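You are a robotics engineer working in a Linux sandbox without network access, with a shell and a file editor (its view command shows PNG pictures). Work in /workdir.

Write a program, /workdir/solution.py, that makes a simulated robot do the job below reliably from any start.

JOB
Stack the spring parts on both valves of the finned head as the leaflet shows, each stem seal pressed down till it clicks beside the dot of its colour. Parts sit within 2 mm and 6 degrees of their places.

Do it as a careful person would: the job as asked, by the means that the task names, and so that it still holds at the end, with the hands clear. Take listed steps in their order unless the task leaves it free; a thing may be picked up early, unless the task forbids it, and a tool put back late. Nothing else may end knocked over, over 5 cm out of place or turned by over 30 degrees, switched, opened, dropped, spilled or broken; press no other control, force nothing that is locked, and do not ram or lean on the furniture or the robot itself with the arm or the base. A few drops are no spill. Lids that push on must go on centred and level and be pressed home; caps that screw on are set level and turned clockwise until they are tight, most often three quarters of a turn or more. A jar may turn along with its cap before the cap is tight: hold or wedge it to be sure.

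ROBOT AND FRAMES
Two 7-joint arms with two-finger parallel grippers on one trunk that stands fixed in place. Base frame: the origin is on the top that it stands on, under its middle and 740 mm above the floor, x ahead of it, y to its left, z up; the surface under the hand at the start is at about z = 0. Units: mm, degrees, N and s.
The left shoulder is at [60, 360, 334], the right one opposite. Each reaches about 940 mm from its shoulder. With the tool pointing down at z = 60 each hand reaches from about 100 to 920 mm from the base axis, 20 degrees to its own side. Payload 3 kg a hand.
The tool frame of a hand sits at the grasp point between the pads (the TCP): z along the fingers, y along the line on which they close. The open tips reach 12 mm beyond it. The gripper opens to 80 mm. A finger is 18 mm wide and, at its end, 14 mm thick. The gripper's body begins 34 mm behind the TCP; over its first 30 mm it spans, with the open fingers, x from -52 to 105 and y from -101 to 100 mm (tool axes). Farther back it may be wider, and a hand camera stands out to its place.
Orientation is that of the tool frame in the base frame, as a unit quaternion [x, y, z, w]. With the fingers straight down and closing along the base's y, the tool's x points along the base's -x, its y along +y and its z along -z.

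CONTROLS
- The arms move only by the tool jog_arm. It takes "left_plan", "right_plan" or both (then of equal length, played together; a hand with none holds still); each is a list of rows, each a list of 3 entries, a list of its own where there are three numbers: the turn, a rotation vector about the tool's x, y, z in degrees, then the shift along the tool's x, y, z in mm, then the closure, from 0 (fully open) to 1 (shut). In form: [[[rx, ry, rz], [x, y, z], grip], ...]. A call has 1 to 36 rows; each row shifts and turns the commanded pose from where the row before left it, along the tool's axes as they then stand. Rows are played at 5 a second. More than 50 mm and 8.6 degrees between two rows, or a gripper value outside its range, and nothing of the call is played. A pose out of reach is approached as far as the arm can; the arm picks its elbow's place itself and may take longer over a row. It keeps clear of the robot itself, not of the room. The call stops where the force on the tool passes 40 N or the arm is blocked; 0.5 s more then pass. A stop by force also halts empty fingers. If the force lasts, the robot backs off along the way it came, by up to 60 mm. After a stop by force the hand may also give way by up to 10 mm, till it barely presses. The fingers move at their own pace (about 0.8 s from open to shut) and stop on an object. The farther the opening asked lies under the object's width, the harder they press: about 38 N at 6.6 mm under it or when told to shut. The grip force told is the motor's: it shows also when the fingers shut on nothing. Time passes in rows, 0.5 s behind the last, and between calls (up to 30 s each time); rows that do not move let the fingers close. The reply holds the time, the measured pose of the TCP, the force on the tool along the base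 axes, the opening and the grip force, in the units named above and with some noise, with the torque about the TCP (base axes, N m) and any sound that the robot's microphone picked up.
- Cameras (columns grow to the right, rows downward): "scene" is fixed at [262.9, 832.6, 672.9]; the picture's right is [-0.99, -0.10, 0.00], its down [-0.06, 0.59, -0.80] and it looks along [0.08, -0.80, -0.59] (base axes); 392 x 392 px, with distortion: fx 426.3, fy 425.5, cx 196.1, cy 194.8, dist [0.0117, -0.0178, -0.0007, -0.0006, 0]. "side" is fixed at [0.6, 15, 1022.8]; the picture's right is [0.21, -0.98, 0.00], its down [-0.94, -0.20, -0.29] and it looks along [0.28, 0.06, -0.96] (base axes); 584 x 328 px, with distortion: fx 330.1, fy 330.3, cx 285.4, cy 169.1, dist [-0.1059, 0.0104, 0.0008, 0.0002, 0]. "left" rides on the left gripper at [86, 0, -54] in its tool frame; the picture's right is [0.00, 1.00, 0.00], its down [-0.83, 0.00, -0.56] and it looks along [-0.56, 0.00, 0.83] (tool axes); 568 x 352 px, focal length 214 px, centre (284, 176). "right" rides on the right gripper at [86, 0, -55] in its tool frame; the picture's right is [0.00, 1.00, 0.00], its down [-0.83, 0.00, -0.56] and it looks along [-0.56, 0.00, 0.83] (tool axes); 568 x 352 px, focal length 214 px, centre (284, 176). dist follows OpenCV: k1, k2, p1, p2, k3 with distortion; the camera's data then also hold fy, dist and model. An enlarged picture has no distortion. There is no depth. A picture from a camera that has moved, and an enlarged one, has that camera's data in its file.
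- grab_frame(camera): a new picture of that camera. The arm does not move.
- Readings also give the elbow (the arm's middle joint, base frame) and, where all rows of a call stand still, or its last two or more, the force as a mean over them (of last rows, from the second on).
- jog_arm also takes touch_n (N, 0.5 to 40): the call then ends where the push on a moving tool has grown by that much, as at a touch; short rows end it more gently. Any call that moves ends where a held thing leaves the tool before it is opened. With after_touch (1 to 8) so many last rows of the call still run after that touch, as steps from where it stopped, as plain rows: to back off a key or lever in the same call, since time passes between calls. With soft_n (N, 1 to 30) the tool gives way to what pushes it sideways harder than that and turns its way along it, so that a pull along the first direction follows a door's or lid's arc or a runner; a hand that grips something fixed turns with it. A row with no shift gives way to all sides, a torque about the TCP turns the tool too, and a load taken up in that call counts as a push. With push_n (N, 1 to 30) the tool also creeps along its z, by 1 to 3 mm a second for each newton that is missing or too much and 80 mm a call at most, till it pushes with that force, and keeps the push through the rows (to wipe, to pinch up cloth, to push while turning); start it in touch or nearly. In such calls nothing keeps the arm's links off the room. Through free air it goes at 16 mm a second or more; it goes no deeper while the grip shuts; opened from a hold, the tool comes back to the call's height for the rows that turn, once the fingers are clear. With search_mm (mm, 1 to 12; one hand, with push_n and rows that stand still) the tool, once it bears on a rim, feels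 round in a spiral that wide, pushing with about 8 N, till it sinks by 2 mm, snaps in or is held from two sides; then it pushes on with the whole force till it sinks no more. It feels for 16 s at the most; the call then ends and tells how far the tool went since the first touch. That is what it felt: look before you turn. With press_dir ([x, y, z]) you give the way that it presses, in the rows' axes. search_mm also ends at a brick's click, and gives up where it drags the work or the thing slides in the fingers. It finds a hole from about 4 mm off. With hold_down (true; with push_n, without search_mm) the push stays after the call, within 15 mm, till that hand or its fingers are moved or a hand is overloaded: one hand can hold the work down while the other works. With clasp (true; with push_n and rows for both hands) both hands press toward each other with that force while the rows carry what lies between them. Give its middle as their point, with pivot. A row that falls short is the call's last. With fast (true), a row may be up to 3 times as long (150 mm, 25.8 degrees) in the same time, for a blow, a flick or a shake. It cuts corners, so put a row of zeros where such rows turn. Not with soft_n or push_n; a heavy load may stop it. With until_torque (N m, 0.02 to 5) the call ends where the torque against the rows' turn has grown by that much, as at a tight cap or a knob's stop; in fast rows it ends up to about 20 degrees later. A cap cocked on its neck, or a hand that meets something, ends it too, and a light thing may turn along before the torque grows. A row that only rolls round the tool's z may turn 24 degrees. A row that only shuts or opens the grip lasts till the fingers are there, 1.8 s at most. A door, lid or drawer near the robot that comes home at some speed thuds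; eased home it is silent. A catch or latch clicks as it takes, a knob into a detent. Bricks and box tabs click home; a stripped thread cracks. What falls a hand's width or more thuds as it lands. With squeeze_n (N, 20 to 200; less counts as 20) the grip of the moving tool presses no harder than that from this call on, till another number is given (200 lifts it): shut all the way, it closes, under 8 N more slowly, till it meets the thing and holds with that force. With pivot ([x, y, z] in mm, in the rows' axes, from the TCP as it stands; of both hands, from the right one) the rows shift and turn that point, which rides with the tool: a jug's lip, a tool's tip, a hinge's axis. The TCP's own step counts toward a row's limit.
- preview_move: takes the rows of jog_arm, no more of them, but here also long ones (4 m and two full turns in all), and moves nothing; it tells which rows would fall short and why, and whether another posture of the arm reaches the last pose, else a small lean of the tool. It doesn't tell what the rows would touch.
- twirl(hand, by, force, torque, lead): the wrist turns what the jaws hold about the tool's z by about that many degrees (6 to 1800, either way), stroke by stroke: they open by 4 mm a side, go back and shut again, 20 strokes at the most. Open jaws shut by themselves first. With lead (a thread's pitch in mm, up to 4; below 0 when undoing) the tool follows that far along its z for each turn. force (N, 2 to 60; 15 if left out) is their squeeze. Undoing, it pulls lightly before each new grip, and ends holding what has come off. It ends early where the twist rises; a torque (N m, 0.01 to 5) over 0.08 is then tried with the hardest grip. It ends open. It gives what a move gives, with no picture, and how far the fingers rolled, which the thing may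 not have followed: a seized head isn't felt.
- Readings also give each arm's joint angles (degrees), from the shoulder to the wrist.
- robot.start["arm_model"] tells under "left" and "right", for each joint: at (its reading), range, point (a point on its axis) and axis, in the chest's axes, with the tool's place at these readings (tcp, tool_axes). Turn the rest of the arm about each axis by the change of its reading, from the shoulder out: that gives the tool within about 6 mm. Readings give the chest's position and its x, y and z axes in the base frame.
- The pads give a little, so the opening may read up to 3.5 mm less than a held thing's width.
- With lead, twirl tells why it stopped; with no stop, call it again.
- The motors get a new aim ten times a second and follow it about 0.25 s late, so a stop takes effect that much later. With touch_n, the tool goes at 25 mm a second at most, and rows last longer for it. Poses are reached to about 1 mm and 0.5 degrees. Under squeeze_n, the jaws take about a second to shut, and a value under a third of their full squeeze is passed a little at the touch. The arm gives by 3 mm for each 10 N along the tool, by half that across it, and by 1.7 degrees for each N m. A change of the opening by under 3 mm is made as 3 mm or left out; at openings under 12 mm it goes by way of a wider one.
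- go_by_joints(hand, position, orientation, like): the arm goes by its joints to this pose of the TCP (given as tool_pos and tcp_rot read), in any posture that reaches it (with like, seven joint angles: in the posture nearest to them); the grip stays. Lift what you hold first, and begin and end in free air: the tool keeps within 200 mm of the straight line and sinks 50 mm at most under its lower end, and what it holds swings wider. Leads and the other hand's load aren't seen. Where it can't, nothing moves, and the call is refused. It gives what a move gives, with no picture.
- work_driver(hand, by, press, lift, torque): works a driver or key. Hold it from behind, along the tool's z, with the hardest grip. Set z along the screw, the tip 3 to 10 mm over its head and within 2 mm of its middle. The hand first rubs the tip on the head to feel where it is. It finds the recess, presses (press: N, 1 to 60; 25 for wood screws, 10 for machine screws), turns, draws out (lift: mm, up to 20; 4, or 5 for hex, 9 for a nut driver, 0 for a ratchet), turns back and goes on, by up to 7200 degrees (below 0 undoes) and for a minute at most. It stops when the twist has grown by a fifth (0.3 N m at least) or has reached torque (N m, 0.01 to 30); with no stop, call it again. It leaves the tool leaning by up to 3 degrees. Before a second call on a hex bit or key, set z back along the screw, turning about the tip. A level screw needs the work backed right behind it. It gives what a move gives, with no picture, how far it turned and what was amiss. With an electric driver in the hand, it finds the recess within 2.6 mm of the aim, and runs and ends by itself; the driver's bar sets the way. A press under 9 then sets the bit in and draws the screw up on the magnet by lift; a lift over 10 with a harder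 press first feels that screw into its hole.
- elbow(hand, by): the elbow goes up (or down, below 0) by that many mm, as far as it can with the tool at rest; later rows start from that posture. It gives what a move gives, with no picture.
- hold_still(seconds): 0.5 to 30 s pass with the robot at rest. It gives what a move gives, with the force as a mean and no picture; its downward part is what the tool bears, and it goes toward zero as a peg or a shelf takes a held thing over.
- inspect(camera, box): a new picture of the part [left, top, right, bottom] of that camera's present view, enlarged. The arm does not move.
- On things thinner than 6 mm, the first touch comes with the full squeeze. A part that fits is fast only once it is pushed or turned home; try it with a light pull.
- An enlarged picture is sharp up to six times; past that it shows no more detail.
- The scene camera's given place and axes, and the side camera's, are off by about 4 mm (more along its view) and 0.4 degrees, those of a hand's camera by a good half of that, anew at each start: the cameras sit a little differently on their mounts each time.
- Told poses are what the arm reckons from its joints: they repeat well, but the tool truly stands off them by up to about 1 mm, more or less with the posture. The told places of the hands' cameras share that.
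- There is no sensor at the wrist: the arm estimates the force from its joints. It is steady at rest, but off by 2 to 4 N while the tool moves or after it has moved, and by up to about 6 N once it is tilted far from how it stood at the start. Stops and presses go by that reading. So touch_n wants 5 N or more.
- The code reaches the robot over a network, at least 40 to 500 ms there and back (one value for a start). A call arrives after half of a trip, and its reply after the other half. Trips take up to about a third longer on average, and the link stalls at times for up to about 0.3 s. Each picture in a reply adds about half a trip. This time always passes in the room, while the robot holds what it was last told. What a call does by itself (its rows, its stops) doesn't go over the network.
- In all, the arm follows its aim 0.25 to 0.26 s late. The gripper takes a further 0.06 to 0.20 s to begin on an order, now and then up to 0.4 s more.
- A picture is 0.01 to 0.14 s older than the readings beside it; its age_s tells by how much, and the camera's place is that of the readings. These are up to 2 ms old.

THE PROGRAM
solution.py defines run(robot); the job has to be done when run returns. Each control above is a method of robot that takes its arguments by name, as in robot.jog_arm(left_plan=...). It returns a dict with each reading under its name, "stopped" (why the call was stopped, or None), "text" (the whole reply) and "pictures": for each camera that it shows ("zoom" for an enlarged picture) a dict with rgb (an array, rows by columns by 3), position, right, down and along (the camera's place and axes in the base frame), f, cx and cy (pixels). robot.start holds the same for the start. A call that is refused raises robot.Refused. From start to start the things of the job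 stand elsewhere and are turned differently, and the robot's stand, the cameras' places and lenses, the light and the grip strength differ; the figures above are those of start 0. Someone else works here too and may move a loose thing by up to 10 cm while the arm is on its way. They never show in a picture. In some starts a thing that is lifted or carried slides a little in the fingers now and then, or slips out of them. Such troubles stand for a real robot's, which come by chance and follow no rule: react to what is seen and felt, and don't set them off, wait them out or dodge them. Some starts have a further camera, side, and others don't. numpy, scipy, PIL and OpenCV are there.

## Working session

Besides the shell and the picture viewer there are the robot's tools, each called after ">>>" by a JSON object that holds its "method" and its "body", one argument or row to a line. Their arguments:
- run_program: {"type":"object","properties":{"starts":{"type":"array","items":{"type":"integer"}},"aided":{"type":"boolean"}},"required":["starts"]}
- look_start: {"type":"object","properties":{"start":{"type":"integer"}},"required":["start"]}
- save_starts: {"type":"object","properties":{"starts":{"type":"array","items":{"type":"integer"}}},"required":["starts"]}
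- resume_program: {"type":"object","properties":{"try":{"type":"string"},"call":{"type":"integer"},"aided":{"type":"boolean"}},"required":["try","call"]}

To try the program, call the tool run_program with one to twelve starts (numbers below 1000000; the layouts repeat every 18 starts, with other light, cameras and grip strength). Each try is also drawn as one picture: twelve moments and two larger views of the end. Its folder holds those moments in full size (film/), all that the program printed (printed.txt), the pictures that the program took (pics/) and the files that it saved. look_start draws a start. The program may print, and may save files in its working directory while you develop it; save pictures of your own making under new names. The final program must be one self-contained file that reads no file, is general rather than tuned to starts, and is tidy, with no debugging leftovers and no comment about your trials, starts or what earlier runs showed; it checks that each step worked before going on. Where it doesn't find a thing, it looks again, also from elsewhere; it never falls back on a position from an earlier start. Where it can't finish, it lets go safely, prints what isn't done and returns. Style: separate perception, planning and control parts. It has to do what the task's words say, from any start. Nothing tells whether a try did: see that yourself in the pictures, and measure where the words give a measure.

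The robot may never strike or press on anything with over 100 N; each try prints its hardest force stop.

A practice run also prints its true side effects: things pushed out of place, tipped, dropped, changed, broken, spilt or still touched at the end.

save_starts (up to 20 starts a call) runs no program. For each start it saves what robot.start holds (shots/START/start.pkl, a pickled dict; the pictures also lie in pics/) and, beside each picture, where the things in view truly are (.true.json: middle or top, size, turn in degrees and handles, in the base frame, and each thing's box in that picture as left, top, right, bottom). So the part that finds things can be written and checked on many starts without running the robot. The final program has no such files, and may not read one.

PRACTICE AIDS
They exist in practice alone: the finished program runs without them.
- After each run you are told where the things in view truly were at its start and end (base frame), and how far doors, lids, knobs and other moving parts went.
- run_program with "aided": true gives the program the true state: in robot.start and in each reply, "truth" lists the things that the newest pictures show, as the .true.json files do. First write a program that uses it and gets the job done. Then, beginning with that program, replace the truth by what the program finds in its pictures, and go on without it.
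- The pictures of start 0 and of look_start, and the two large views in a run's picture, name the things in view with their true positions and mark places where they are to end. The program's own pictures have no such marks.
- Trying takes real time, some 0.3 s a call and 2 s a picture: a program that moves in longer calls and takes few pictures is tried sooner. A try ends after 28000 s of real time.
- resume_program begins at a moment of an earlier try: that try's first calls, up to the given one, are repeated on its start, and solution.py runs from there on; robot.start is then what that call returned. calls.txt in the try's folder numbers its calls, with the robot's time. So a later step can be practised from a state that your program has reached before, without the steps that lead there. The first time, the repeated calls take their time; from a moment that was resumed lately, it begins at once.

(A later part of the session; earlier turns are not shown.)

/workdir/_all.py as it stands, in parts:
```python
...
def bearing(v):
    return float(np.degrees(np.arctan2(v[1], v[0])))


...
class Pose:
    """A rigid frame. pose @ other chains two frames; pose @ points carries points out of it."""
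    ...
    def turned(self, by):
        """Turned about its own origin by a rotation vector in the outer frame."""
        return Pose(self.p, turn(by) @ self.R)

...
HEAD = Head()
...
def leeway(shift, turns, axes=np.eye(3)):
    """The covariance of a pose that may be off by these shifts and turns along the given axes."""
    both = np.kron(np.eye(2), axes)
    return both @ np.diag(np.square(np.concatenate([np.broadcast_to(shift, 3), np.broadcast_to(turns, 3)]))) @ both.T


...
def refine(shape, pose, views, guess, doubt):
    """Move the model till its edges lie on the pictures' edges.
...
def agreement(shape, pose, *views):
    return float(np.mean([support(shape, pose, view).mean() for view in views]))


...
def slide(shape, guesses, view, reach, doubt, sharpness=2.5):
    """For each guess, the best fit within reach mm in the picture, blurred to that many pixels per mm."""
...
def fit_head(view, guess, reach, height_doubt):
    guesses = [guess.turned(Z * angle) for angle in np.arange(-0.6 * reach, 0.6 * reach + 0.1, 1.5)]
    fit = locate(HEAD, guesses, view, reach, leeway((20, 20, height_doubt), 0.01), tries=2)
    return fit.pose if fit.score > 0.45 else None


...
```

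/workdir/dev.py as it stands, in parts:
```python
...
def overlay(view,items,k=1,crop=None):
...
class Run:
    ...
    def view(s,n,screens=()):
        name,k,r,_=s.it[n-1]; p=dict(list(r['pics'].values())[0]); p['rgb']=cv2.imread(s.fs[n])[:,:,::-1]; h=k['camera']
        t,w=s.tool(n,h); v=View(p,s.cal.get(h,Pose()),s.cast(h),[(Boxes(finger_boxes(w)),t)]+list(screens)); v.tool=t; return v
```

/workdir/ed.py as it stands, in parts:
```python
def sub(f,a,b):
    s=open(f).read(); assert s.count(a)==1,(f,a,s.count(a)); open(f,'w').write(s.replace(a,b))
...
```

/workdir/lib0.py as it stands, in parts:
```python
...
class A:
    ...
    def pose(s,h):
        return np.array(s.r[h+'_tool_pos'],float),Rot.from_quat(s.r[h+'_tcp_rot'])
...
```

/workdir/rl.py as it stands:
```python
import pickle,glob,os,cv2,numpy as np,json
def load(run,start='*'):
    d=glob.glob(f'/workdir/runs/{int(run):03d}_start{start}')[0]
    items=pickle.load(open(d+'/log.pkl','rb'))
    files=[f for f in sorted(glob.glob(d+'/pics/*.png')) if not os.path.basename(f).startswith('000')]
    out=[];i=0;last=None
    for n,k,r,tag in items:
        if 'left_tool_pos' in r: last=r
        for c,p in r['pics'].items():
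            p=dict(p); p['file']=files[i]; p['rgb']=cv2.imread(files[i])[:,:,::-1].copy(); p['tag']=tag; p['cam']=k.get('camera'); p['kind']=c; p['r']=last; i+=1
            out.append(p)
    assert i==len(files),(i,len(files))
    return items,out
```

```bash
cd /workdir && cat src/f_job.py; cat dev.py ed.py
```

```text
class Lookout:
    """Aims the cameras and keeps the scene up to date."""

    def __init__(self, scene):
        self.scene = scene
        self.overviews = {}                     # by arm and pose: a view with no part astray, and the parts in it

    def sight_head(self, arm, guess, reach):
        """A view of the head's deck, and the head's pose if it is within reach of the guess."""
        screens = [(part.kind.shape, guess @ part.pose) for part in self.scene.stacked]
        if arm.held:
            screens.append((arm.held.kind.shape, arm.pose @ arm.held.pose))
        view = arm.zoom(guess.p, 58 + reach / 2, screens)
        if arm.correction:
            return view, view and fit_head(view, at_height(guess, DECK_Z), reach, 0.3)
        return view, view and fit_head(view, guess, reach, 3.0)

    def track_head(self, arm, reach=8):
        view, head = self.sight_head(arm, self.scene.head, reach)
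        if not head:
            raise Mishap("the head isn't where it was")
        self.scene.head = head
        return view, head

    def sight(self, arm, kind, guesses, reach, doubt, screens, least=0.45, either_way_up=False):
        """The pose of a part of this kind near the guesses, or None."""
        places = np.array([guess.p for guess in guesses])
        view = arm.zoom(places.mean(0), kind.shape.extent + reach + norm(np.ptp(places, axis=0)) / 2, screens)
        if not view:
            return None
        fit = locate(kind.shape, guesses, view, reach, doubt)
        if either_way_up:
            fit = right_side_up(kind.shape, fit.pose, [view])
        return recognised(kind, fit, [view], least, kind.least_tint)

    def sight_again(self, arm, part):
        """The pose of a loose part, if it is still about where it was."""
        guesses = spun(part.kind.shape, part.pose)
        pose = self.sight(arm, part.kind, guesses, 8, ON_ITS_LEVEL, self.scene.screens(but=part), 0.35)
        return pose and Pose(pose.p, part.pose.R)

    def sight_offered(self, arm, giver):
        """The pose of the part that the other hand holds out, or None."""
        part = giver.held.carried(giver.pose)
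        return self.sight(arm, part.kind, spun(part.kind.shape, part.pose), 6, leeway(1.5, 3),
                          [(Boxes(finger_boxes(giver.width)), giver.pose)], 0.3)

    def sight_on_valve(self, arm, kind, colour):
        """The pose of a part of this kind on the valve, in its place or somewhat higher, or None."""
        guesses = [pose for rise in (0, 6, 12)
                   for pose in spun(kind.shape, Pose(self.scene.on_valve(colour, kind.place + rise)))]
        return self.sight(arm, kind, guesses, 4, leeway((0.2, 0.2, 4), 3), self.scene.screens(), either_way_up=True)

    def track_held(self, arm):
        """Note where the held part is now. Tells whether it sits otherwise than was thought."""
        kind, before = arm.held.kind, arm.pose @ arm.held.pose
        guesses = [guess for tilt in (0, -8, 8, -16, 16)
                   for guess in spun(kind.shape, before.turned(arm.pose.R[:, 1] * tilt))]
        view = arm.zoom(before.p, kind.shape.extent + 6, self.scene.screens())
        fit = locate(kind.shape, guesses, view, 8, leeway((0.6, 0.5, 4), (1, 5, 1), arm.pose.R))
        fit = right_side_up(kind.shape, fit.pose, [view])
        moved = norm(fit.pose.p - before.p) > 1.5 or angle_between(fit.pose.axis, before.axis) > 2.5
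        if fit.score < max(0.4, agreement(kind.shape, before, view) + 0.05 * moved):
            return False
        arm.held = Part(kind, arm.pose.inv() @ Pose(fit.pose.p, fit.pose.R if moved else before.R))
        return moved

    def aim(self, arm, pose):
        """Take the hand to a pose to look from. Tells whether there was room, and it got there."""
        obstacles = self.scene.obstacles()
        room = not is_cramped(wrist_of(pose), arm.side) and clearance(arm.shape, [pose], obstacles) > 15
        return room and arm.travel(pose, obstacles)

    def find_head(self, arm, view):
        heads = (self.sight_head(arm, guess, 12)[1] for guess in head_guesses(view, self.scene.leaflet)[:4])
        return next(filter(None, heads), None)

    def spots(self, view, cue, kind):
        return likely_spots(view, cue, kind, self.scene.head, self.scene.leaflet, self.scene.parts())

    def stray_spots(self, arm, view, kind, overview):
        """Where a part of this kind may be that has left its peg, the likeliest first."""
        spots, likeness = [self.scene.handled[kind]], view.likeness(kind)
        if overview:
            earlier, parts = overview
            spots += self.spots(view, view.change(earlier, parts + self.scene.parts()), kind)[:2]
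        spots += self.spots(view, likeness, kind)[:3]
        spots += [self.scene.on_valve(colour, kind.place + 6) for colour in VALVES]
        spots += self.spots(view, 2 * likeness * view.detail(), kind)[:2]
        return [spot for spot in spots if spot[1] * arm.side > -170]

    def find_stock(self, arm, view, kind, count):
        """Look for parts of this kind that stand on their pegs, till the scene has count of them."""
        scene = self.scene
        for spot in self.spots(view, view.likeness(kind), kind)[:7]:
            free = all(norm((part.pose.p - spot)[:2]) > part.kind.shape.radius for part in scene.loose)
            if free and spot[2] < DECK_Z and len(scene.of_kind(kind)) < count:
                pose = self.sight(arm, kind, spun(kind.shape, Pose(spot)), 12, ON_ITS_LEVEL, scene.screens())
                if pose:
                    scene.loose.append(Part(kind, at_height(settled(kind.shape, pose), kind.stock_z)))

    def find_trays(self, arm):
        """Look for each tray where it was, then under its parts."""
        scene = self.scene
        for tray in TRAYS:
            for guess in filter(None, [scene.trays.get(tray)] + tray_guesses(tray, scene.loose)[:2]):
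                view = arm.zoom(guess.p, 115, scene.screens())
                fit = view and locate(tray, [guess], view, 5, leeway((5, 5, 0.01), 0.01))
                if fit and fit.score > 0.5:
                    scene.trays[tray] = fit.pose
                    break

    def examine(self, arm, kind, spot):
        """Look for a part of this kind near the spot, however it lies, from near and from two sides."""
        scene, views, lines = self.scene, [], []
        for pose, line in close_up_poses(scene, spot, arm.side, arm.mount.p):
            if len(views) < 2 and all(angle_between(line, other) > 35 for other in lines) and self.aim(arm, pose):
                views.append(arm.zoom(spot, kind.shape.extent + 22, scene.screens()))
                views[-1].heed_only(kind)
                lines.append(line)
        for _ in range(3 if len(views) == 2 else 0):
            fit = pin_down(kind.shape, spot, views, lambda point: scene.room_for(kind, point))
            twin = scene.twin(Part(kind, fit.pose))
            if not twin:
                if recognised(kind, fit, views, 0.4, kind.sure_tint):
                    scene.loose.append(Part(kind, settled(kind.shape, fit.pose)))
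                return
            for view in views:
                view.blot_out(view.edge_field, twin.points)

    def survey(self, arm, wanted):
        """Find the leaflet, the head and the wanted parts: a list of kinds, the next one first."""
        scene, leaflet, head, examined = self.scene, None, None, []

        def missing(kind):
            return len(scene.of_kind(kind)) < wanted.count(kind)

        for number, pose in enumerate(survey_poses()):
            if not self.aim(arm, pose):
                continue
            view = arm.look()
            leaflet = leaflet or find_leaflet(view)
            scene.leaflet = leaflet or scene.leaflet
            head = head or scene.leaflet and self.find_head(arm, view)
            if not head:
                continue
            scene.head = head
            if not wanted:
                return
            for kind in sorted(set(wanted) - set(scene.handled), key=lambda kind: -kind.shape.extent):
                self.find_stock(arm, view, kind, wanted.count(kind))
            self.find_trays(arm)
            kind = wanted[0]
            if kind in scene.handled and not arm.held:
                for spot in self.stray_spots(arm, view, kind, self.overviews.get((arm, number))):
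                    if missing(kind) and all(norm(spot - other) > 12 for other in examined):
                        examined.append(spot)
                        self.examine(arm, kind, spot)
            if arm.held or not missing(kind):
                self.overviews[arm, number] = view, scene.parts()
                return
        if not head or not scene.of_kind(wanted[0]):
            raise Mishap(f"the {wanted[0].name if head else 'head'} can't be found")

    def calibrate(self, arm):
        """Learn where the camera truly sits, by looking at the head from several sides."""
        sightings = []
        for group in calibration_poses(self.scene, arm.side):
            if any(self.aim(arm, pose) for pose in group):
                sightings.append(self.track_head(arm, 20))
        if len(sightings) < 4:
            raise Mishap("the head can't be seen from enough sides")
        correction, misfit = calibrate(sightings)
        if misfit > 0.7:
            raise Mishap("the head moved while it was looked at")
        arm.correction = correction


class Job:
    """The leaflet's steps, one part at a time, each with the arm that reaches across to it."""

    MOVES, MISHAPS = 60, 11                     # the most that one step may take

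    def __init__(self, robot):
        self.robot = robot
        self.arms = [Arm(robot, name) for name in ("left", "right")]
        self.arm = self.arms[0]                 # the working one; the other is parked
        self.scene = Scene()
        self.lookout = Lookout(self.scene)
        self.todo = list(STEPS)
        self.surveyed = self.clicked = False

    @property
    def other(self):
        return next(arm for arm in self.arms if arm is not self.arm)

    def do(self):
        for arm in self.arms:
            arm.move(at_height(arm.aim, 420))
        while self.todo:
            self.do_step(*self.todo[0])
            self.todo.pop(0)

    def do_step(self, kind, colour):
        """Make one move after another till a part of this kind is seen in its place on that valve."""
        self.scene.tried, self.clicked, mishaps = [], False, 0
        for _ in range(self.MOVES):
            try:
                self.advance(kind, colour)
            except (Mishap, self.robot.Refused) as mishap:
                print(f"Looking again: {mishap}")
                self.surveyed, mishaps = False, mishaps + 1
                self.arm.mishaps += 1
                self.arm.shortfalls += isinstance(mishap, Shortfall) and bool(self.arm.held)
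            if self.tick_off(kind, colour):
                return
            if mishaps > self.MISHAPS:
                break
        raise Mishap(f"the {kind.name} can't be brought home")

    def advance(self, kind, colour):
        """Make the one move that comes next, as things stand."""
        held = self.arm.held
        self.other.park()
        if not all(arm.correction for arm in self.arms):
            self.calibrate()
        elif not (self.surveyed and (held or self.scene.of_kind(kind))):
            self.survey()
        elif not held:
            self.fetch(kind, colour)
        elif self.arm.mishaps > 1:              # the part may have shifted in the fingers unseen
            self.set_down()
        elif is_stackable(held):
            self.stack(colour)
        elif not (is_passable(held) and self.hand_over()):
            self.set_down()

    def tick_off(self, kind, colour):
        """Tells whether a part of this kind is home on that valve, and notes it as stacked."""
        scene = self.scene
        for part in scene.of_kind(kind):
            if scene.is_home(part, colour) and (self.clicked or kind not in SEALS.values()):
                scene.loose.remove(part)
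                scene.stacked.append(part.carried(scene.head.inv()))
                return True
        return False

    def withdraw(self):
        """Take the working hand up and away from the things, and its arm into a plain posture."""
        arm, obstacles, goal = self.arm, self.scene.obstacles(), survey_poses()[0]
        if arm.aim.p[2] < DECK_Z + 100:
            arm.move(arm.aim.shifted(Z * 55))
        if not arm.travel(goal, obstacles):
            arm.escape(goal)
        if arm.is_wound:
            arm.unwind(obstacles)

    def change_arms(self):
        self.withdraw()
        self.arm.park()
        self.arm = self.other

    def calibrate(self):
        if self.arm.correction:
            self.change_arms()
        self.withdraw()
        self.lookout.survey(self.arm, [])
        self.lookout.calibrate(self.arm)

    def survey(self):
        """Look the table over. If that fails, it is the other hand's turn: it sees things from another side."""
        self.withdraw()
        wanted = [kind for kind, _ in self.todo]
        try:
            self.lookout.survey(self.arm, wanted[1:] if self.arm.held else wanted)
        except Mishap:
            if not self.arm.held:
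                self.change_arms()
            raise
        self.surveyed = True

    def approach(self, kind, colour):
        """Bring a hand over a part of this kind. Gives the part and the grasp."""
        scene, valve = self.scene, self.scene.on_valve(colour, 0)
        for part in scene.of_kind(kind):
            costs = {arm: arm_cost(arm.side, part.pose.p, valve) + 250 * arm.shortfalls - 100 * (arm is self.arm)
                     for arm in self.arms}
            for arm in sorted(costs, key=costs.get):
                if arm is not self.arm and grasps(scene, part, arm.side):
                    self.change_arms()
                    self.survey()
                for grasp in grasps(scene, part, arm.side) if arm is self.arm else []:
                    scene.tried.append(grasp.tool)
                    if arm.travel(grasp.lead_in[0], scene.obstacles(), grasp.lead_in[1:], grasp.opening):
                        return part, grasp
                    scene.tried.pop()
        scene.loose.clear()
        raise Mishap(f"no hand can get at the {kind.name}")

    def fetch(self, kind, colour):
        """Take up a part of this kind for that valve, after a last look at it from near."""
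        part, grasp = self.approach(kind, colour)
        arm, scene = self.arm, self.scene
        pose = self.lookout.sight_again(arm, part)
        scene.handled[kind] = part.pose.p
        if not pose:
            scene.loose.clear()
            raise Mishap(f"the {kind.name} isn't where it was")
        scene.loose.remove(part)
        stops = [stop.shifted(pose.p - part.pose.p) for stop in grasp.lead_in[1:]]
        arm.feel_way(*stops)
        arm.grip(grasp.held.carried(stops[-1]), not is_askew(grasp.held))
        arm.move(arm.aim.shifted(Z * 55))
        if arm.pose.p[2] < stops[-1].p[2] + 30:
            raise Mishap(f"the {kind.name} can't be lifted")

    def set_down(self):
        """Lower the held part by feel onto the table, where it can be taken in a better way."""
        arm, scene = self.arm, self.scene
        for tool in resting_places(scene, arm.held, arm.side):
            if arm.travel(tool.shifted(Z * 50), scene.obstacles(), [tool]):
                arm.move(tool.shifted(-Z), touch_n=7)
                scene.handled[arm.held.kind] = arm.pose @ arm.held.pose.p
                arm.let_go()
                self.surveyed = False
                return
        raise Mishap(f"there is no room to set the {arm.held.kind.name} down")

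    def meet(self, giver, taker):
        """Hold the part out before the other hand. Tells whether both got there."""
        obstacles, opening = self.scene.obstacles(), 2 * giver.held.kind.shape.radius + 12
        self.withdraw()
        for give, take in meetings(giver.held, giver.side):
            near = take.shifted(-50 * take.axis)
            if giver.travel(give, obstacles) and taker.travel(near, obstacles, [take], opening):
                return True
        return False

    def hand_over(self):
        """Let the other hand take the held part the right way up. Tells whether it could."""
        giver, taker, kind = self.arm, self.other, self.arm.held.kind
        try:
            pose = self.meet(giver, taker) and self.lookout.sight_offered(taker, giver)
            if pose:
                take = Pose(pose.p - kind.take * taker.aim.axis, taker.aim.R)
                taker.feel_way(take.shifted(-25 * take.axis), take)
                taker.grip(Part(kind, pose))
                giver.let_go()
                self.arm = taker
            return bool(pose)
        finally:
            idle = self.other
            idle.move(idle.aim.shifted(-70 * idle.aim.axis))
            idle.park()
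            self.withdraw()

    def carry(self, colour):
        """Bring the held part over the valve. Gives the tool's yaw there."""
        arm, scene, kind = self.arm, self.scene, self.arm.held.kind
        for yaw in place_yaws(scene, arm.held, colour, arm.side):
            over, home = (holding_at(arm.held, scene.on_valve(colour, height), yaw)
                          for height in (hover_height(kind), release_height(arm.held)))
            if arm.travel(over, scene.obstacles(), [home]):
                return yaw
        raise Shortfall(f"there is no way to the valve for the {kind.name}")

    def lower(self, holding):
        """Take the held part down the valve by feel. holding(height) is the tool's pose on the way."""
        arm, kind = self.arm, self.arm.held.kind
        arm.go(holding(hover_height(kind)), holding(kind.entry + 4), touch_n=7)
        arm.settle()
        arm.go(holding(kind.entry + 3))
        if arm.opening:
            arm.move(holding(kind.entry - 4), touch_n=7)
        goal = holding(release_height(arm.held))
        for attempt in range(4):
            if attempt > 1:
                goal = arm.feel_round(goal)
            arm.tighten(kind)
            if arm.move(goal, touch_n=14) or arm.pose.p[2] < goal.p[2] + kind.drop:
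                return
        raise Mishap(f"the {kind.name} doesn't go on")

    def click(self, colour):
        """Press the held seal till it clicks. That takes a firm grip, and one high on the seal."""
        arm, kind = self.arm, self.arm.held.kind
        for force, regrip in ((29, False), (31, True), (33, True)):
            if "snap" in arm.heard:
                break
            if regrip:
                seal = Part(kind, Pose(self.scene.on_valve(colour, kind.place + 3)))
                arm.let_go()
                arm.go(at_height(arm.aim, seal.pose.p[2] + kind.hold), touch_n=8)
                arm.grip(seal)
            arm.tighten(kind)
            arm.press(force)
        self.clicked = "snap" in arm.heard
        if not self.clicked:
            raise Mishap(f"the {kind.name} didn't click")

    def stack(self, colour):
        """Put the held part on the valve, and see that it is in its place."""
        arm, scene, kind = self.arm, self.scene, self.arm.held.kind
        yaw = self.carry(colour)
        self.lookout.track_head(arm)
        if self.lookout.track_held(arm):
            return
        scene.handled[kind] = scene.on_valve(colour, kind.place)
        arm.heard = ""
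        self.lower(lambda height: holding_at(arm.held, scene.on_valve(colour, height), yaw))
        if kind in SEALS.values():
            self.click(colour)
        arm.let_go()
        arm.go(at_height(arm.aim, DECK_Z + 100))
        arm.settle()
        self.lookout.track_head(arm)
        pose = self.lookout.sight_on_valve(arm, kind, colour)
        if not pose or not scene.is_home(Part(kind, pose), colour):
            raise Mishap(f"the {kind.name} isn't seen in its place")
        scene.loose.append(Part(kind, pose))

    def finish(self):
        """Leave nothing in the fingers, and take the hand away."""
        for move in (self.withdraw, self.set_down, self.withdraw) if self.arm.held else (self.withdraw,):
            with suppress(Mishap, self.robot.Refused):
                move()


def run(robot):
    """Do the job, or tell what is left of it."""
    job = Job(robot)
    try:
        job.do()
    except (Mishap, robot.Refused) as trouble:
        print(f"Giving up: {trouble}. Not done:",
              ", ".join(f"{kind.name} by the {colour} dot" for kind, colour in job.todo))
    finally:
        job.finish()
import glob,os
_src=''.join(open(f).read() for f in sorted(glob.glob('/workdir/src/[a-y]_*.py')))
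exec(compile(_src,'/workdir/_all.py','exec'))
open('/workdir/_all.py','w').write(_src)
import rl,mont
np.set_printoptions(suppress=True,precision=2,linewidth=200)
def corr(m): return Pose(m[:3],turn(m[3:6]))
def overlay(view,items,k=1,crop=None):
    im=cv2.resize(view.rgb[:,:,::-1].clip(0,255).astype(np.uint8),None,fx=k,fy=k,interpolation=cv2.INTER_CUBIC)
    for shape,pose in items:
        _,uv,_=visible_edges(shape,pose,view)
        for u in uv: cv2.circle(im,tuple(np.rint(((u+.5)*k-.5)*16).astype(int)),12,(255,0,255),-1,cv2.LINE_AA,4)
    if crop is not None:
        c=(view.project(items[0][1].p)*k).astype(int); r=int(crop*view.f/view.depth(items[0][1].p)*k)
        im=cv2.copyMakeBorder(im,r,r,r,r,0)[c[1]:c[1]+2*r,c[0]:c[0]+2*r]
        im=cv2.resize(im,(400,400),interpolation=cv2.INTER_AREA)
    return im
import json
def layout(s):
    th={}
    for f in glob.glob(f'/workdir/shots/{s%18}/pics/*.true.json'):
        for t in json.load(open(f))['things']: th[(t['name'],tuple(t['centre']))]=t
    return list(th.values())
import pickle, pic
class Run:
    def __init__(s,run,start):
        s.d=glob.glob(f'/workdir/runs/{int(run):03d}_start{start}')[0]; s.it=pickle.load(open(s.d+'/log.pkl','rb')); s.fs=pic.files(run,start)
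        s.fits=pickle.load(open(s.d+'/fits.pkl','rb'))
        s.cal={}; arm=None
        for l in open(s.d+'/trace.txt'):
            if l.startswith(' survey'): arm=l.split()[1]
            if 'calibration' in l:
                x=[float(t) for t in l.replace('[',' ').replace(']',' ').split()[1:7]]; s.cal[arm]=corr(np.array(x))
    def cast(s,h):
        f=glob.glob(s.d+f'/pics/000_{h}.png') or glob.glob(f"/workdir/shots/{s.d.split('start')[1]}/pics/000_{h}.png")
        r,g,b=np.log(cv2.imread(f[0])[:,:,::-1].astype(np.float32)+12).transpose(2,0,1)
        c=np.dstack([r-g,g-b]); return np.median(np.concatenate([c[296:305,x-4:x+5].reshape(-1,2) for x in (114,453)]),0)
    def tool(s,n,h):
        r=next(i[2] for i in s.it[n-1::-1] if h+'_tool_pos' in i[2])
        return Pose(r[h+'_tool_pos'],Rotation.from_quat(r[h+'_tcp_rot']).as_matrix()),r[h+'_grip_width']
    def view(s,n,screens=()):
        name,k,r,_=s.it[n-1]; p=dict(list(r['pics'].values())[0]); p['rgb']=cv2.imread(s.fs[n])[:,:,::-1]; h=k['camera']
        t,w=s.tool(n,h); v=View(p,s.cal.get(h,Pose()),s.cast(h),[(Boxes(finger_boxes(w)),t)]+list(screens)); v.tool=t; return v
def sub(f,a,b):
    s=open(f).read(); assert s.count(a)==1,(f,a,s.count(a)); open(f,'w').write(s.replace(a,b))
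def cut(f,start,end,new):
    s=open(f).read(); a=s.index(start); b=s.index(end,a+1) if end else len(s); open(f,'w').write(s[:a]+new+s[b:])
a,b,c,d,e,f,z=['/workdir/src/'+n for n in 'a_geometry.py b_models.py c_fit.py d_plan.py e_arm.py f_job.py z_dev.py'.split()]
```

```bash
cd /workdir && head -40 runs/063_start226/trace.txt; cat pic.py; cat press.py
```

```text
STEP spring seat red #2 t [2.8]
 survey left #8
   #13 head OK s 0.84 [309.41 -12.32  54.42] 73.16 px 2.7
   #17 head OK s 0.89 [310.67 -12.8   55.13] 73.18 px 2.4
   #21 head OK s 0.87 [299.23 -10.51  54.69] 73.18 px 2.4
   #25 head OK s 0.90 [299.65  -9.53  54.38] 73.13 px 2.6
   #29 head OK s 0.86 [302.54 -16.01  55.05] 73.20 px 2.5
   #33 head OK s 0.48 [306.92  -8.18  56.54] 65.52 px 2.5
   calibration [ 0.98 -0.15 -6.51] [ 0.41  0.16 -0.35] 1.13
!! MISHAP #33 the head moved while it was looked at
 survey left #36
   #41 head OK s 0.84 [309.26 -12.52  54.64] 73.17 px 2.7
   #45 head OK s 0.88 [310.42 -12.75  54.86] 73.22 px 2.5
   #49 head OK s 0.88 [299.05 -10.62  54.96] 73.19 px 2.4
   #53 head OK s 0.89 [299.35  -9.79  54.67] 73.13 px 2.6
   #57 head OK s 0.88 [302.54 -15.93  55.07] 73.27 px 2.5
   #61 head OK s 0.47 [308.43 -10.81  55.92] 69.64 px 2.5
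   calibration [ 1.67 -1.21 -5.72] [ 0.28 -0.04 -0.12] 0.51
 survey right #75
   #80 head OK s 0.89 [305.83 -10.78  57.4 ] 73.31 px 2.7
   #84 head OK s 0.93 [306.16 -10.77  57.33] 73.29 px 2.4
   #88 head OK s 0.87 [305.5  -11.7   56.91] 73.30 px 2.4
   #92 head OK s 0.90 [305.31 -11.4   57.36] 73.24 px 2.6
   #96 head OK s 0.90 [305.8  -10.74  56.85] 73.33 px 2.6
   #100 head OK s 0.90 [306.68 -11.2   57.06] 73.29 px 2.6
   calibration [ 0.19 -0.36 -0.98] [-0.1  -0.08 -0.11] 0.06
 survey right #103
   #108 head OK s 0.89 [306.1  -11.52  58.01] 73.39 px 2.7
   #109 fit outer spring OK s 0.73 t 0.42 [ 234.16 -279.93   24.99] lean 0.3 px 3.3
   #110 fit outer spring OK s 0.75 t 0.41 [ 289.22 -269.77   25.02] lean 0.2 px 3.1
   #111 fit inner spring OK s 0.63 t 0.42 [ 276.51 -200.66   22.5 ] lean 0.8 px 3.2
   #112 fit inner spring OK s 0.65 t 0.43 [ 221.47 -210.79   22.49] lean 1.0 px 3.3
   #113 fit spring seat OK s 0.80 t 0.30 [222.33 154.64  15.51] lean 0.1 px 3.3
   #114 fit spring seat OK s 0.81 t 0.30 [278.34 154.69  15.52] lean 0.1 px 3.1
   #115 fit spring retainer OK s 0.66 t 0.30 [222.27 264.6   15.51] lean 0.2 px 3.3
   #116 fit spring retainer OK s 0.69 t 0.21 [278.25 264.67  15.51] lean 0.3 px 3.1
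   #117 fit red stem seal OK s 0.70 t 0.60 [278.25 209.61  11.  ] lean 0.2 px 3.1
   #118 fit green stem seal OK s 0.67 t 0.83 [222.34 209.55  11.  ] lean 0.2 px 3.2
   #119 tray s 0.81 [250.22 209.86   0.  ] 90.0 d [-0.09  0.22  0.  ]
   #120 tray s 0.75 [ 255.41 -240.52    0.  ] -79.6 d [ 0.05 -0.22  0.  ]
# pic.py run start out cols k call1 call2 ... : montage of the pictures taken by those calls
import sys,glob,os,pickle,mont
def files(run,start):
    d=glob.glob(f'/workdir/runs/{int(run):03d}_start{start}')[0]
    it=pickle.load(open(d+'/log.pkl','rb'))
    fs=[f for f in sorted(glob.glob(d+'/pics/*.png'),key=lambda f:int(os.path.basename(f).split('_')[0])) if not os.path.basename(f).startswith('000')]
    m={};i=0
    for n,(name,k,r,_) in enumerate(it,1):
        for c in r['pics']: m[n]=fs[i]; i+=1
    return m
if __name__=='__main__':
    m=files(sys.argv[1],sys.argv[2])
    mont.mont([m[int(c)] for c in sys.argv[6:]],sys.argv[3],int(sys.argv[4]),float(sys.argv[5]))
# press.py RUN...: contacts of the arm told in the reply texts
import sys,glob,re,pickle
for run in sys.argv[1:]:
  for d in sorted(glob.glob(f'/workdir/runs/{int(run):03d}_start*')):
    try: it=pickle.load(open(d+'/log.pkl','rb'))
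    except Exception as e: continue
    out=[];last=None
    for i,(n,k,r,_) in enumerate(it,1):
        t=r.get('text','')
        m=re.search(r'[^.]*(leant|blocked|struck|knock|rammed)[^.]*\.',t) if n!='preview_move' else None
        h=re.search(r'hardest press[^.]*',t)
        if m: out.append(f'#{i} {n}: {m.group(0).strip()[:150]}')
        if h and h.group(0)!=last: last=h.group(0); out.append(f'#{i} {n}: {last}')
    if out: print(d.split('/')[-1]); print('   '+'\n   '.join(out[:8]))
```

```bash
cd /workdir && cat > t_cal.py <<'EOF'
from dev import *
r=Run(63,226); r.cal={}
ims=[]
for n in (29,33,61):
    v=r.view(n)
    f=[x for x in r.fits if x[0]==n and x[1]=='head'][0]
    ims.append(overlay(v,[(HEAD,Pose(f[2],f[3]))],1))
cv2.imwrite('/tmp/o.png',np.vstack(ims))
EOF
python t_cal.py
```

```text
(no output)
```

View /tmp/o.png

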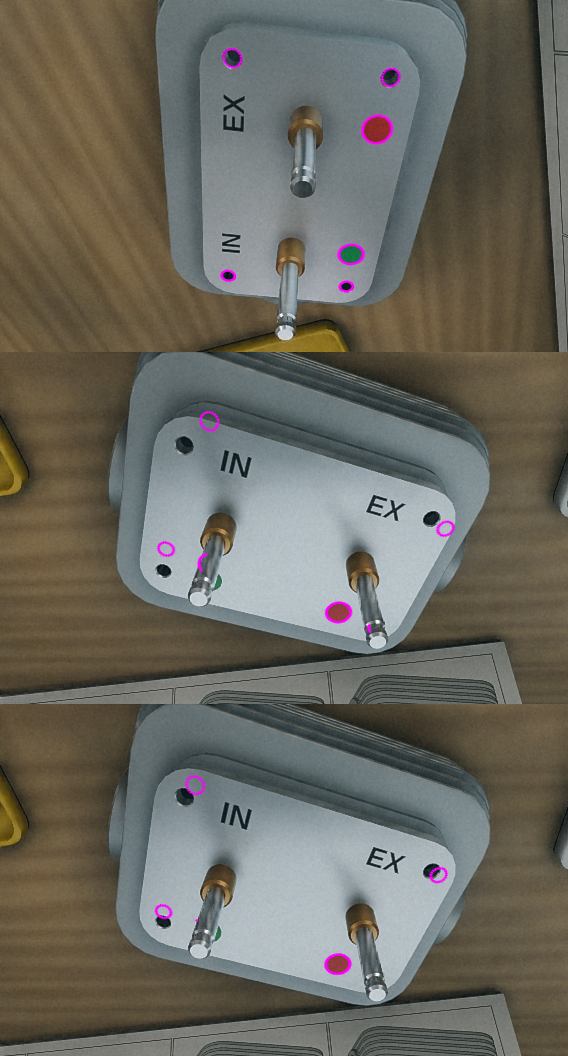

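```bash
cd /workdir && cat > t_cal.py <<'EOF'
from dev import *
import time
r=Run(63,226); r.cal={}
for n,m in ((33,29),(61,57)):
    v=r.view(n)
    f=[x for x in r.fits if x[0]==m and x[1]=='head'][0]
    guess=Pose(f[2],f[3]); reach=20
    guesses = [guess.turned(Z * angle) for angle in np.arange(-0.6 * reach, 0.6 * reach + 0.1, 1.5)]
    doubt=leeway((20,20,3),0.01)
    t=time.time()
    rough=slide(HEAD,guesses,v,reach,doubt); print(time.time()-t)
    for g,fit in zip(guesses,rough):
        t=time.time()
        p=refine(HEAD,fit.pose,[v],g,doubt)
        print('%.1f'%bearing(g.R[:,0]),'%.2f'%fit.score,fit.pose.p,'->',p.p,'%.1f'%bearing(p.R[:,0]),'%.2f'%agreement(HEAD,p,v), '%.2f'%(time.time()-t))
EOF
python t_cal.py
```

```text
0.1912083625793457
61.2 0.30 [306.02  -6.85  55.08] -> [305.92  -6.14  56.72] 62.2 0.42 0.02
62.7 0.36 [306.47  -7.66  55.09] -> [306.25  -6.49  56.48] 62.8 0.45 0.02
64.2 0.40 [306.47  -8.46  55.09] -> [307.11  -8.    56.2 ] 65.2 0.46 0.02
65.7 0.38 [306.91  -9.26  55.09] -> [306.92  -8.18  56.54] 65.5 0.48 0.02
67.2 0.32 [307.35 -10.07  55.1 ] -> [307.83  -9.27  56.01] 67.3 0.50 0.02
68.7 0.33 [307.79 -10.87  55.1 ] -> [308.81 -10.45  55.54] 69.4 0.47 0.02
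70.2 0.36 [307.8  -12.07  55.1 ] -> [308.27 -10.81  56.42] 69.8 0.46 0.02
71.7 0.35 [308.68 -12.88  55.11] -> [310.79 -12.53  54.57] 73.2 0.90 0.02
73.2 0.36 [309.12 -13.29  55.12] -> [310.78 -12.53  54.58] 73.2 0.90 0.02
74.7 0.27 [309.12 -14.09  55.12] -> [310.78 -12.53  54.57] 73.2 0.90 0.02
76.2 0.30 [310.   -15.3   55.13] -> [310.02 -14.48  56.97] 75.9 0.39 0.02
77.7 0.33 [310.01 -16.1   55.13] -> [309.88 -14.96  57.52] 76.7 0.38 0.02
79.2 0.27 [310.89 -16.51  55.14] -> [311.34 -15.83  56.57] 78.5 0.39 0.02
80.7 0.25 [311.33 -17.71  55.15] -> [312.22 -17.75  55.16] 79.7 0.15 0.02
82.2 0.21 [311.77 -18.12  55.15] -> [312.01 -18.23  55.81] 81.5 0.10 0.02
83.7 0.20 [312.21 -18.92  55.16] -> [312.4  -18.78  55.67] 83.3 0.09 0.02
85.2 0.18 [312.65 -19.73  55.16] -> [312.24 -19.27  56.17] 84.7 0.10 0.02
0.18079590797424316
61.3 0.30 [306.    -6.75  55.1 ] -> [306.04  -6.1   56.33] 61.9 0.41 0.02
62.8 0.35 [306.45  -7.55  55.11] -> [306.17  -6.61  56.37] 62.8 0.44 0.02
64.3 0.38 [306.46  -8.75  55.11] -> [306.84  -7.41  55.92] 64.1 0.42 0.02
65.8 0.37 [306.9   -9.55  55.11] -> [307.85  -9.27  55.7 ] 67.1 0.50 0.02
67.3 0.35 [307.35 -10.35  55.12] -> [307.91  -9.4   55.71] 67.3 0.51 0.02
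68.8 0.34 [307.36 -11.15  55.12] -> [308.38 -10.43  55.75] 69.0 0.49 0.02
70.3 0.37 [307.81 -12.35  55.12] -> [308.43 -10.81  55.92] 69.6 0.47 0.02
71.8 0.37 [308.69 -13.16  55.13] -> [310.56 -12.72  54.68] 73.2 0.91 0.02
73.3 0.37 [309.13 -12.76  55.14] -> [310.62 -12.73  54.61] 73.2 0.90 0.02
74.8 0.31 [309.14 -14.36  55.14] -> [310.57 -12.73  54.66] 73.2 0.91 0.02
76.3 0.32 [310.03 -15.57  55.15] -> [309.2  -14.74  57.81] 75.9 0.39 0.02
77.8 0.37 [310.04 -16.37  55.15] -> [310.26 -15.46  57.14] 77.4 0.42 0.02
79.3 0.27 [310.48 -16.77  55.16] -> [309.89 -16.04  58.1 ] 78.2 0.40 0.02
80.8 0.24 [311.37 -17.57  55.17] -> [312.05 -16.26  55.76] 79.2 0.40 0.02
82.3 0.23 [311.82 -18.78  55.17] -> [312.23 -19.27  55.57] 81.5 0.10 0.02
83.8 0.20 [312.26 -19.18  55.18] -> [312.89 -19.13  55.34] 82.9 0.10 0.02
85.3 0.17 [312.71 -19.98  55.18] -> [311.64 -20.14  56.6 ] 84.4 0.12 0.02
```

```bash
cd /workdir && cat runs/05[0-9]_start*/trace.txt runs/06*_start*/trace.txt | grep ' head ' | grep -E 'head (OK|no) s' | awk '{print $3, int($5*20)/20}' | sort | uniq -c; grep -E 'head OK s 0\.[456]' runs/05[0-9]_start*/trace.txt runs/06*_start*/trace.txt | head -40
```

```text
      3 OK 0.45
      2 OK 0.7
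     10 OK 0.75
    148 OK 0.8
   1424 OK 0.85
    808 OK 0.9
     22 OK 0.95
      2 no 0.05
      2 no 0.1
      6 no 0.15
     34 no 0.2
     12 no 0.25
     21 no 0.3
      1 no 0.35
      1 no 0.45
runs/062_start226/trace.txt:   #33 head OK s 0.46 [307.    -8.36  56.07] 65.54 px 2.7
runs/063_start226/trace.txt:   #33 head OK s 0.48 [306.92  -8.18  56.54] 65.52 px 2.5
runs/063_start226/trace.txt:   #61 head OK s 0.47 [308.43 -10.81  55.92] 69.64 px 2.5
```

```bash
cd /workdir && python - <<'EOF'
from ed import *
sub(c,"""leeway((20, 20, height_doubt), 0.01), tries=2)
    return fit.pose if fit.score > 0.45 else None""","""leeway((20, 20, height_doubt), 0.01), len(guesses))
    return fit.pose if fit.score > 0.6 else None""")
sub(f,"((29, False), (31, True), (33, True))","((31, False), (33, True), (33, True))")
EOF
grep -A22 'STEP red stem' runs/063_start226/trace.txt | head -70; grep -h snap runs/063*/trace.txt | head -30
```

```text
STEP red stem seal red #172 t [209.8]
 grasp #176 right [278.25 209.61  19.  ] yaw 165 tilt 0 open 12 inhand [0. 0. 8.] slant 0 bite 6.5
   #177 fit red stem seal OK s 0.72 t 0.65 [278.64 209.85  11.13] lean 0.1 px 9.2
    shut #185 14.1 33.7
 carry yaw 165 w 14.1 inhand [0.12 0.   7.37]
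   #190 head OK s 0.89 [306.16 -11.21  58.01] 73.40 px 2.8
    #191 held s 0.70 [ 0.47 -0.7   7.3 ] tilt [-0.12 -1.1 ] kept [ 0.47 -0.7   7.3 ]
    OFFSET [ 0.18 -0.68  0.  ]
    #195 right {'touch_n': 14} [314.4, 16.1, 80.0] F [-2.2, 1.5, 5.0] w 14.1 33.3  
    #196 right {} [314.5, 16.1, 79.9] F [-3.0, 2.4, 8.4] w 14.1 33.8  
    #197 right {} [314.5, 16.1, 79.8] F [-4.4, -2.1, 14.5] w 14.1 33.8  
    #198 right {} [314.5, 16.1, 79.8] F [-5.8, -1.2, 19.1] w 14.1 33.4  
    #199 right {} [314.6, 16.1, 78.9] F [-6.7, -2.9, 22.9] w 14.0 33.3  
    #200 right {} [314.2, 16.0, 78.3] F [-7.4, -6.7, 27.6] w 14.0 33.0 snap 
    #201 right {} [314.2, 15.9, 78.3] F [-2.6, 5.0, 1.1] w 14.0 33.3  
   #205 head OK s 0.88 [306.03 -11.24  57.96] 73.36 px 2.8
   #206 fit red stem seal OK s 0.60 t 0.74 [314.39  16.5   71.12] lean 0.4 px 7.7
STEP green stem seal green #206 t [252.2]
 grasp #210 right [222.34 209.55  19.  ] yaw 165 tilt 0 open 12 inhand [0. 0. 8.] slant 0 bite 6.5
   #211 fit green stem seal OK s 0.72 t 1.18 [222.5  210.03  11.19] lean 0.1 px 9.3
    shut #219 14.0 34.0
 carry yaw 165 w 14.0 inhand [-0.63  0.    8.31]
   #224 head OK s 0.89 [305.74 -11.31  57.99] 73.40 px 2.8
    #191 right {} [307.3, -43.1, 78.8] F [-3.3, -6.1, 23.6] w 14.4 26.4 snap 
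    #260 right {} [364.2, -32.2, 79.7] F [-7.5, -3.3, 24.3] w 14.4 29.7 snap 
    #206 right {} [143.0, -105.1, 78.9] F [-4.6, -4.5, 28.1] w 14.2 31.2 snap 
    #239 right {} [197.8, -90.9, 78.5] F [2.2, 0.3, -9.3] w 14.2 30.8 snap the force on the tool passed its limit at 42 N (the readings
    #275 left {} [143.1, -107.0, 78.3] F [0.4, 8.7, 26.6] w 14.3 33.9 snap 
    #347 right {} [197.2, -90.1, 78.3] F [0.4, 1.1, -5.6] w 14.1 30.1 snap the force on the tool passed its limit at 40 N (the readings
    #200 right {} [314.2, 16.0, 78.3] F [-7.4, -6.7, 27.6] w 14.0 33.0 snap 
    #233 right {} [297.5, -39.8, 79.7] F [-2.7, -4.1, 22.7] w 14.0 33.4 snap 
```

```bash
cd /workdir && ls runs | grep 063; grep -B22 -A6 'passed its limit' runs/063*/trace.txt | cut -d: -f2- | cut -c1-150 | sed 's/runs.063_start[0-9]*.trace.txt-//'
```

```text
063_start16
063_start207
063_start225
063_start226
    #198 held s 0.63 [ 0.2  -0.08  8.37] tilt [-0.11 -2.27] kept [ 0.2  -0.08  8.37]
    OFFSET [-0.56 -0.42  0.  ]
 14} [142.7, -105.2, 80.7] F [1.3, 0.3, 2.0] w 14.2 31.0  the force on the tool changed by as much as was asked; the c
    #203 right {} [142.8, -105.0, 80.6] F [-0.6, -0.8, 8.9] w 14.2 30.6  
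    #204 right {} [143.0, -105.0, 80.5] F [-2.1, -2.3, 16.9] w 14.2 30.3  
    #205 right {} [143.0, -104.9, 80.3] F [-1.1, -4.1, 24.3] w 14.2 30.8  
    #206 right {} [143.0, -105.1, 78.9] F [-4.6, -4.5, 28.1] w 14.2 31.2 snap 
    #207 right {} [143.0, -105.1, 78.9] F [-0.5, -1.0, 7.5] w 14.2 31.2  
   #211 head OK s 0.90 [170.65 -97.45  58.06] -165.78 px 2.8
   #212 fit red stem seal OK s 0.66 t 0.93 [ 142.46 -104.56   71.2 ] lean 0.5 px 7.6
STEP green stem seal green #212 t [219.1]
 grasp #216 right [221.86 111.11  19.  ] yaw -30 tilt 0 open 12 inhand [0. 0. 8.] slant 0 bite 6.5
   #217 fit green stem seal OK s 0.74 t 0.75 [221.39 110.89  11.15] lean 0.1 px 9.0
    shut #225 14.2 31.5
 carry yaw -30 w 14.2 inhand [-0.66  0.    7.25]
   #230 head OK s 0.90 [170.9  -97.53  58.01] -165.83 px 2.7
    #231 held s 0.76 [-0.26  0.13  7.19] tilt [ 0.19 -1.09] kept [-0.26  0.13  7.19]
    OFFSET [-0.65 -0.27  0.  ]
 14} [198.2, -90.4, 84.5] F [3.0, -0.8, -0.5] w 14.2 31.0  the force on the tool changed by as much as was asked; the c
    #236 right {} [198.5, -90.5, 82.4] F [2.6, -0.7, -0.3] w 14.2 31.0  
    #237 right {} [198.3, -90.5, 80.3] F [1.6, -1.3, 0.0] w 14.2 31.4  
    #238 right {} [198.3, -90.2, 79.8] F [-3.8, -9.6, 20.1] w 14.2 31.1  
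    #239 right {} [197.8, -90.9, 78.5] F [2.2, 0.3, -9.3] w 14.2 30.8 snap the force on the tool passed its limit at 42 N (the readings
    #240 right {} [197.7, -90.9, 78.5] F [0.0, -0.9, -8.8] w 14.2 31.3  
    #241 right {} [197.7, -90.6, 78.5] F [0.3, -1.1, -0.5] w 17.2 0.0  the force on the tool passed its limit at 40 N (the readings
   #244 head OK s 0.89 [170.23 -98.13  57.97] -166.05 px 2.7
   #245 fit green stem seal OK s 0.65 t 1.23 [198.32 -91.14  70.98] lean 0.6 px 7.6
!! MISHAP #245 test slice done
END real 222 s cpu 27 s #249
--
   #299 tray s 0.82 [ 244.29 -351.85    0.  ] -101.1 d [0.65 0.65 0.  ]
 grasp #303 right [221.39 110.54  19.  ] yaw -30 tilt 0 open 12 inhand [0. 0. 8.] slant 0 bite 6.5
   #304 fit green stem seal OK s 0.78 t 1.09 [220.1  110.13  10.84] lean 0.5 px 9.5
    shut #312 14.3 30.8
 carry yaw -30 w 14.3 inhand [-0.29 -0.    7.56]
   #317 head OK s 0.82 [170.99 -97.97  57.68] -165.77 px 2.8
    #318 held s 0.70 [-0.81  0.41  8.62] tilt [ 0.27 -0.5 ] kept [-0.81  0.41  8.62]
    OFFSET [0.54 0.45 0.  ]
 14} [198.6, -89.9, 113.3] F [-0.9, 0.0, 0.6] w 14.3 30.3  the force on the tool changed by as much as was asked; the c
 14} [198.6, -90.1, 112.5] F [-0.9, -0.4, 0.3] w 14.3 30.4  the force on the tool changed by as much as was asked; the c
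 10} [199.7, -91.0, 112.9] F [-1.1, -0.5, 0.8] w 14.3 30.5  the force on the tool changed by as much as was asked; the c
 10} [200.0, -89.5, 113.1] F [-0.3, -0.8, 0.9] w 14.3 31.3  the force on the tool changed by as much as was asked; the c
 10} [197.7, -89.8, 112.1] F [-0.6, -0.6, 1.5] w 14.3 29.9  the force on the tool changed by as much as was asked; the c
 10} [197.9, -90.0, 111.9] F [-1.1, -0.1, -1.0] w 14.3 30.2  the force on the tool changed by as much as was asked; the c
 10} [197.9, -90.3, 111.2] F [-2.4, -0.2, -0.6] w 14.3 31.2  the force on the tool changed by as much as was asked; the c
 10} [199.3, -91.4, 112.7] F [-0.2, -0.9, -0.8] w 14.3 30.4  the force on the tool changed by as much as was asked; the c
 10} [200.2, -90.9, 113.0] F [0.2, 0.6, 0.0] w 14.3 30.6  the force on the tool changed by as much as was asked; the c
 10} [200.3, -89.3, 113.4] F [-1.0, -0.6, 1.3] w 14.3 31.0  the force on the tool changed by as much as was asked; the c
 10} [199.5, -88.3, 113.4] F [-0.9, -0.9, 1.5] w 14.3 30.9  the force on the tool changed by as much as was asked; the c
 10} [197.8, -89.5, 112.5] F [0.1, -0.3, -0.3] w 14.3 30.2  the force on the tool changed by as much as was asked; the c
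 10} [197.3, -90.0, 108.1] F [-0.2, -3.5, 3.6] w 14.3 31.2  
 14} [197.5, -90.2, 79.4] F [0.6, -5.2, 2.3] w 14.1 30.7  
    #347 right {} [197.2, -90.1, 78.3] F [0.4, 1.1, -5.6] w 14.1 30.1 snap the force on the tool passed its limit at 40 N (the readings
    #348 right {} [197.2, -90.1, 78.3] F [-0.5, 0.9, -6.1] w 14.1 30.6  
   #352 head OK s 0.84 [ 169.32 -100.16   57.75] -166.68 px 2.8
   #353 fit green stem seal OK s 0.68 t 1.41 [197.45 -93.46  70.61] lean 0.1 px 7.8
!! MISHAP #353 test slice done
END real 342 s cpu 56 s #356
```

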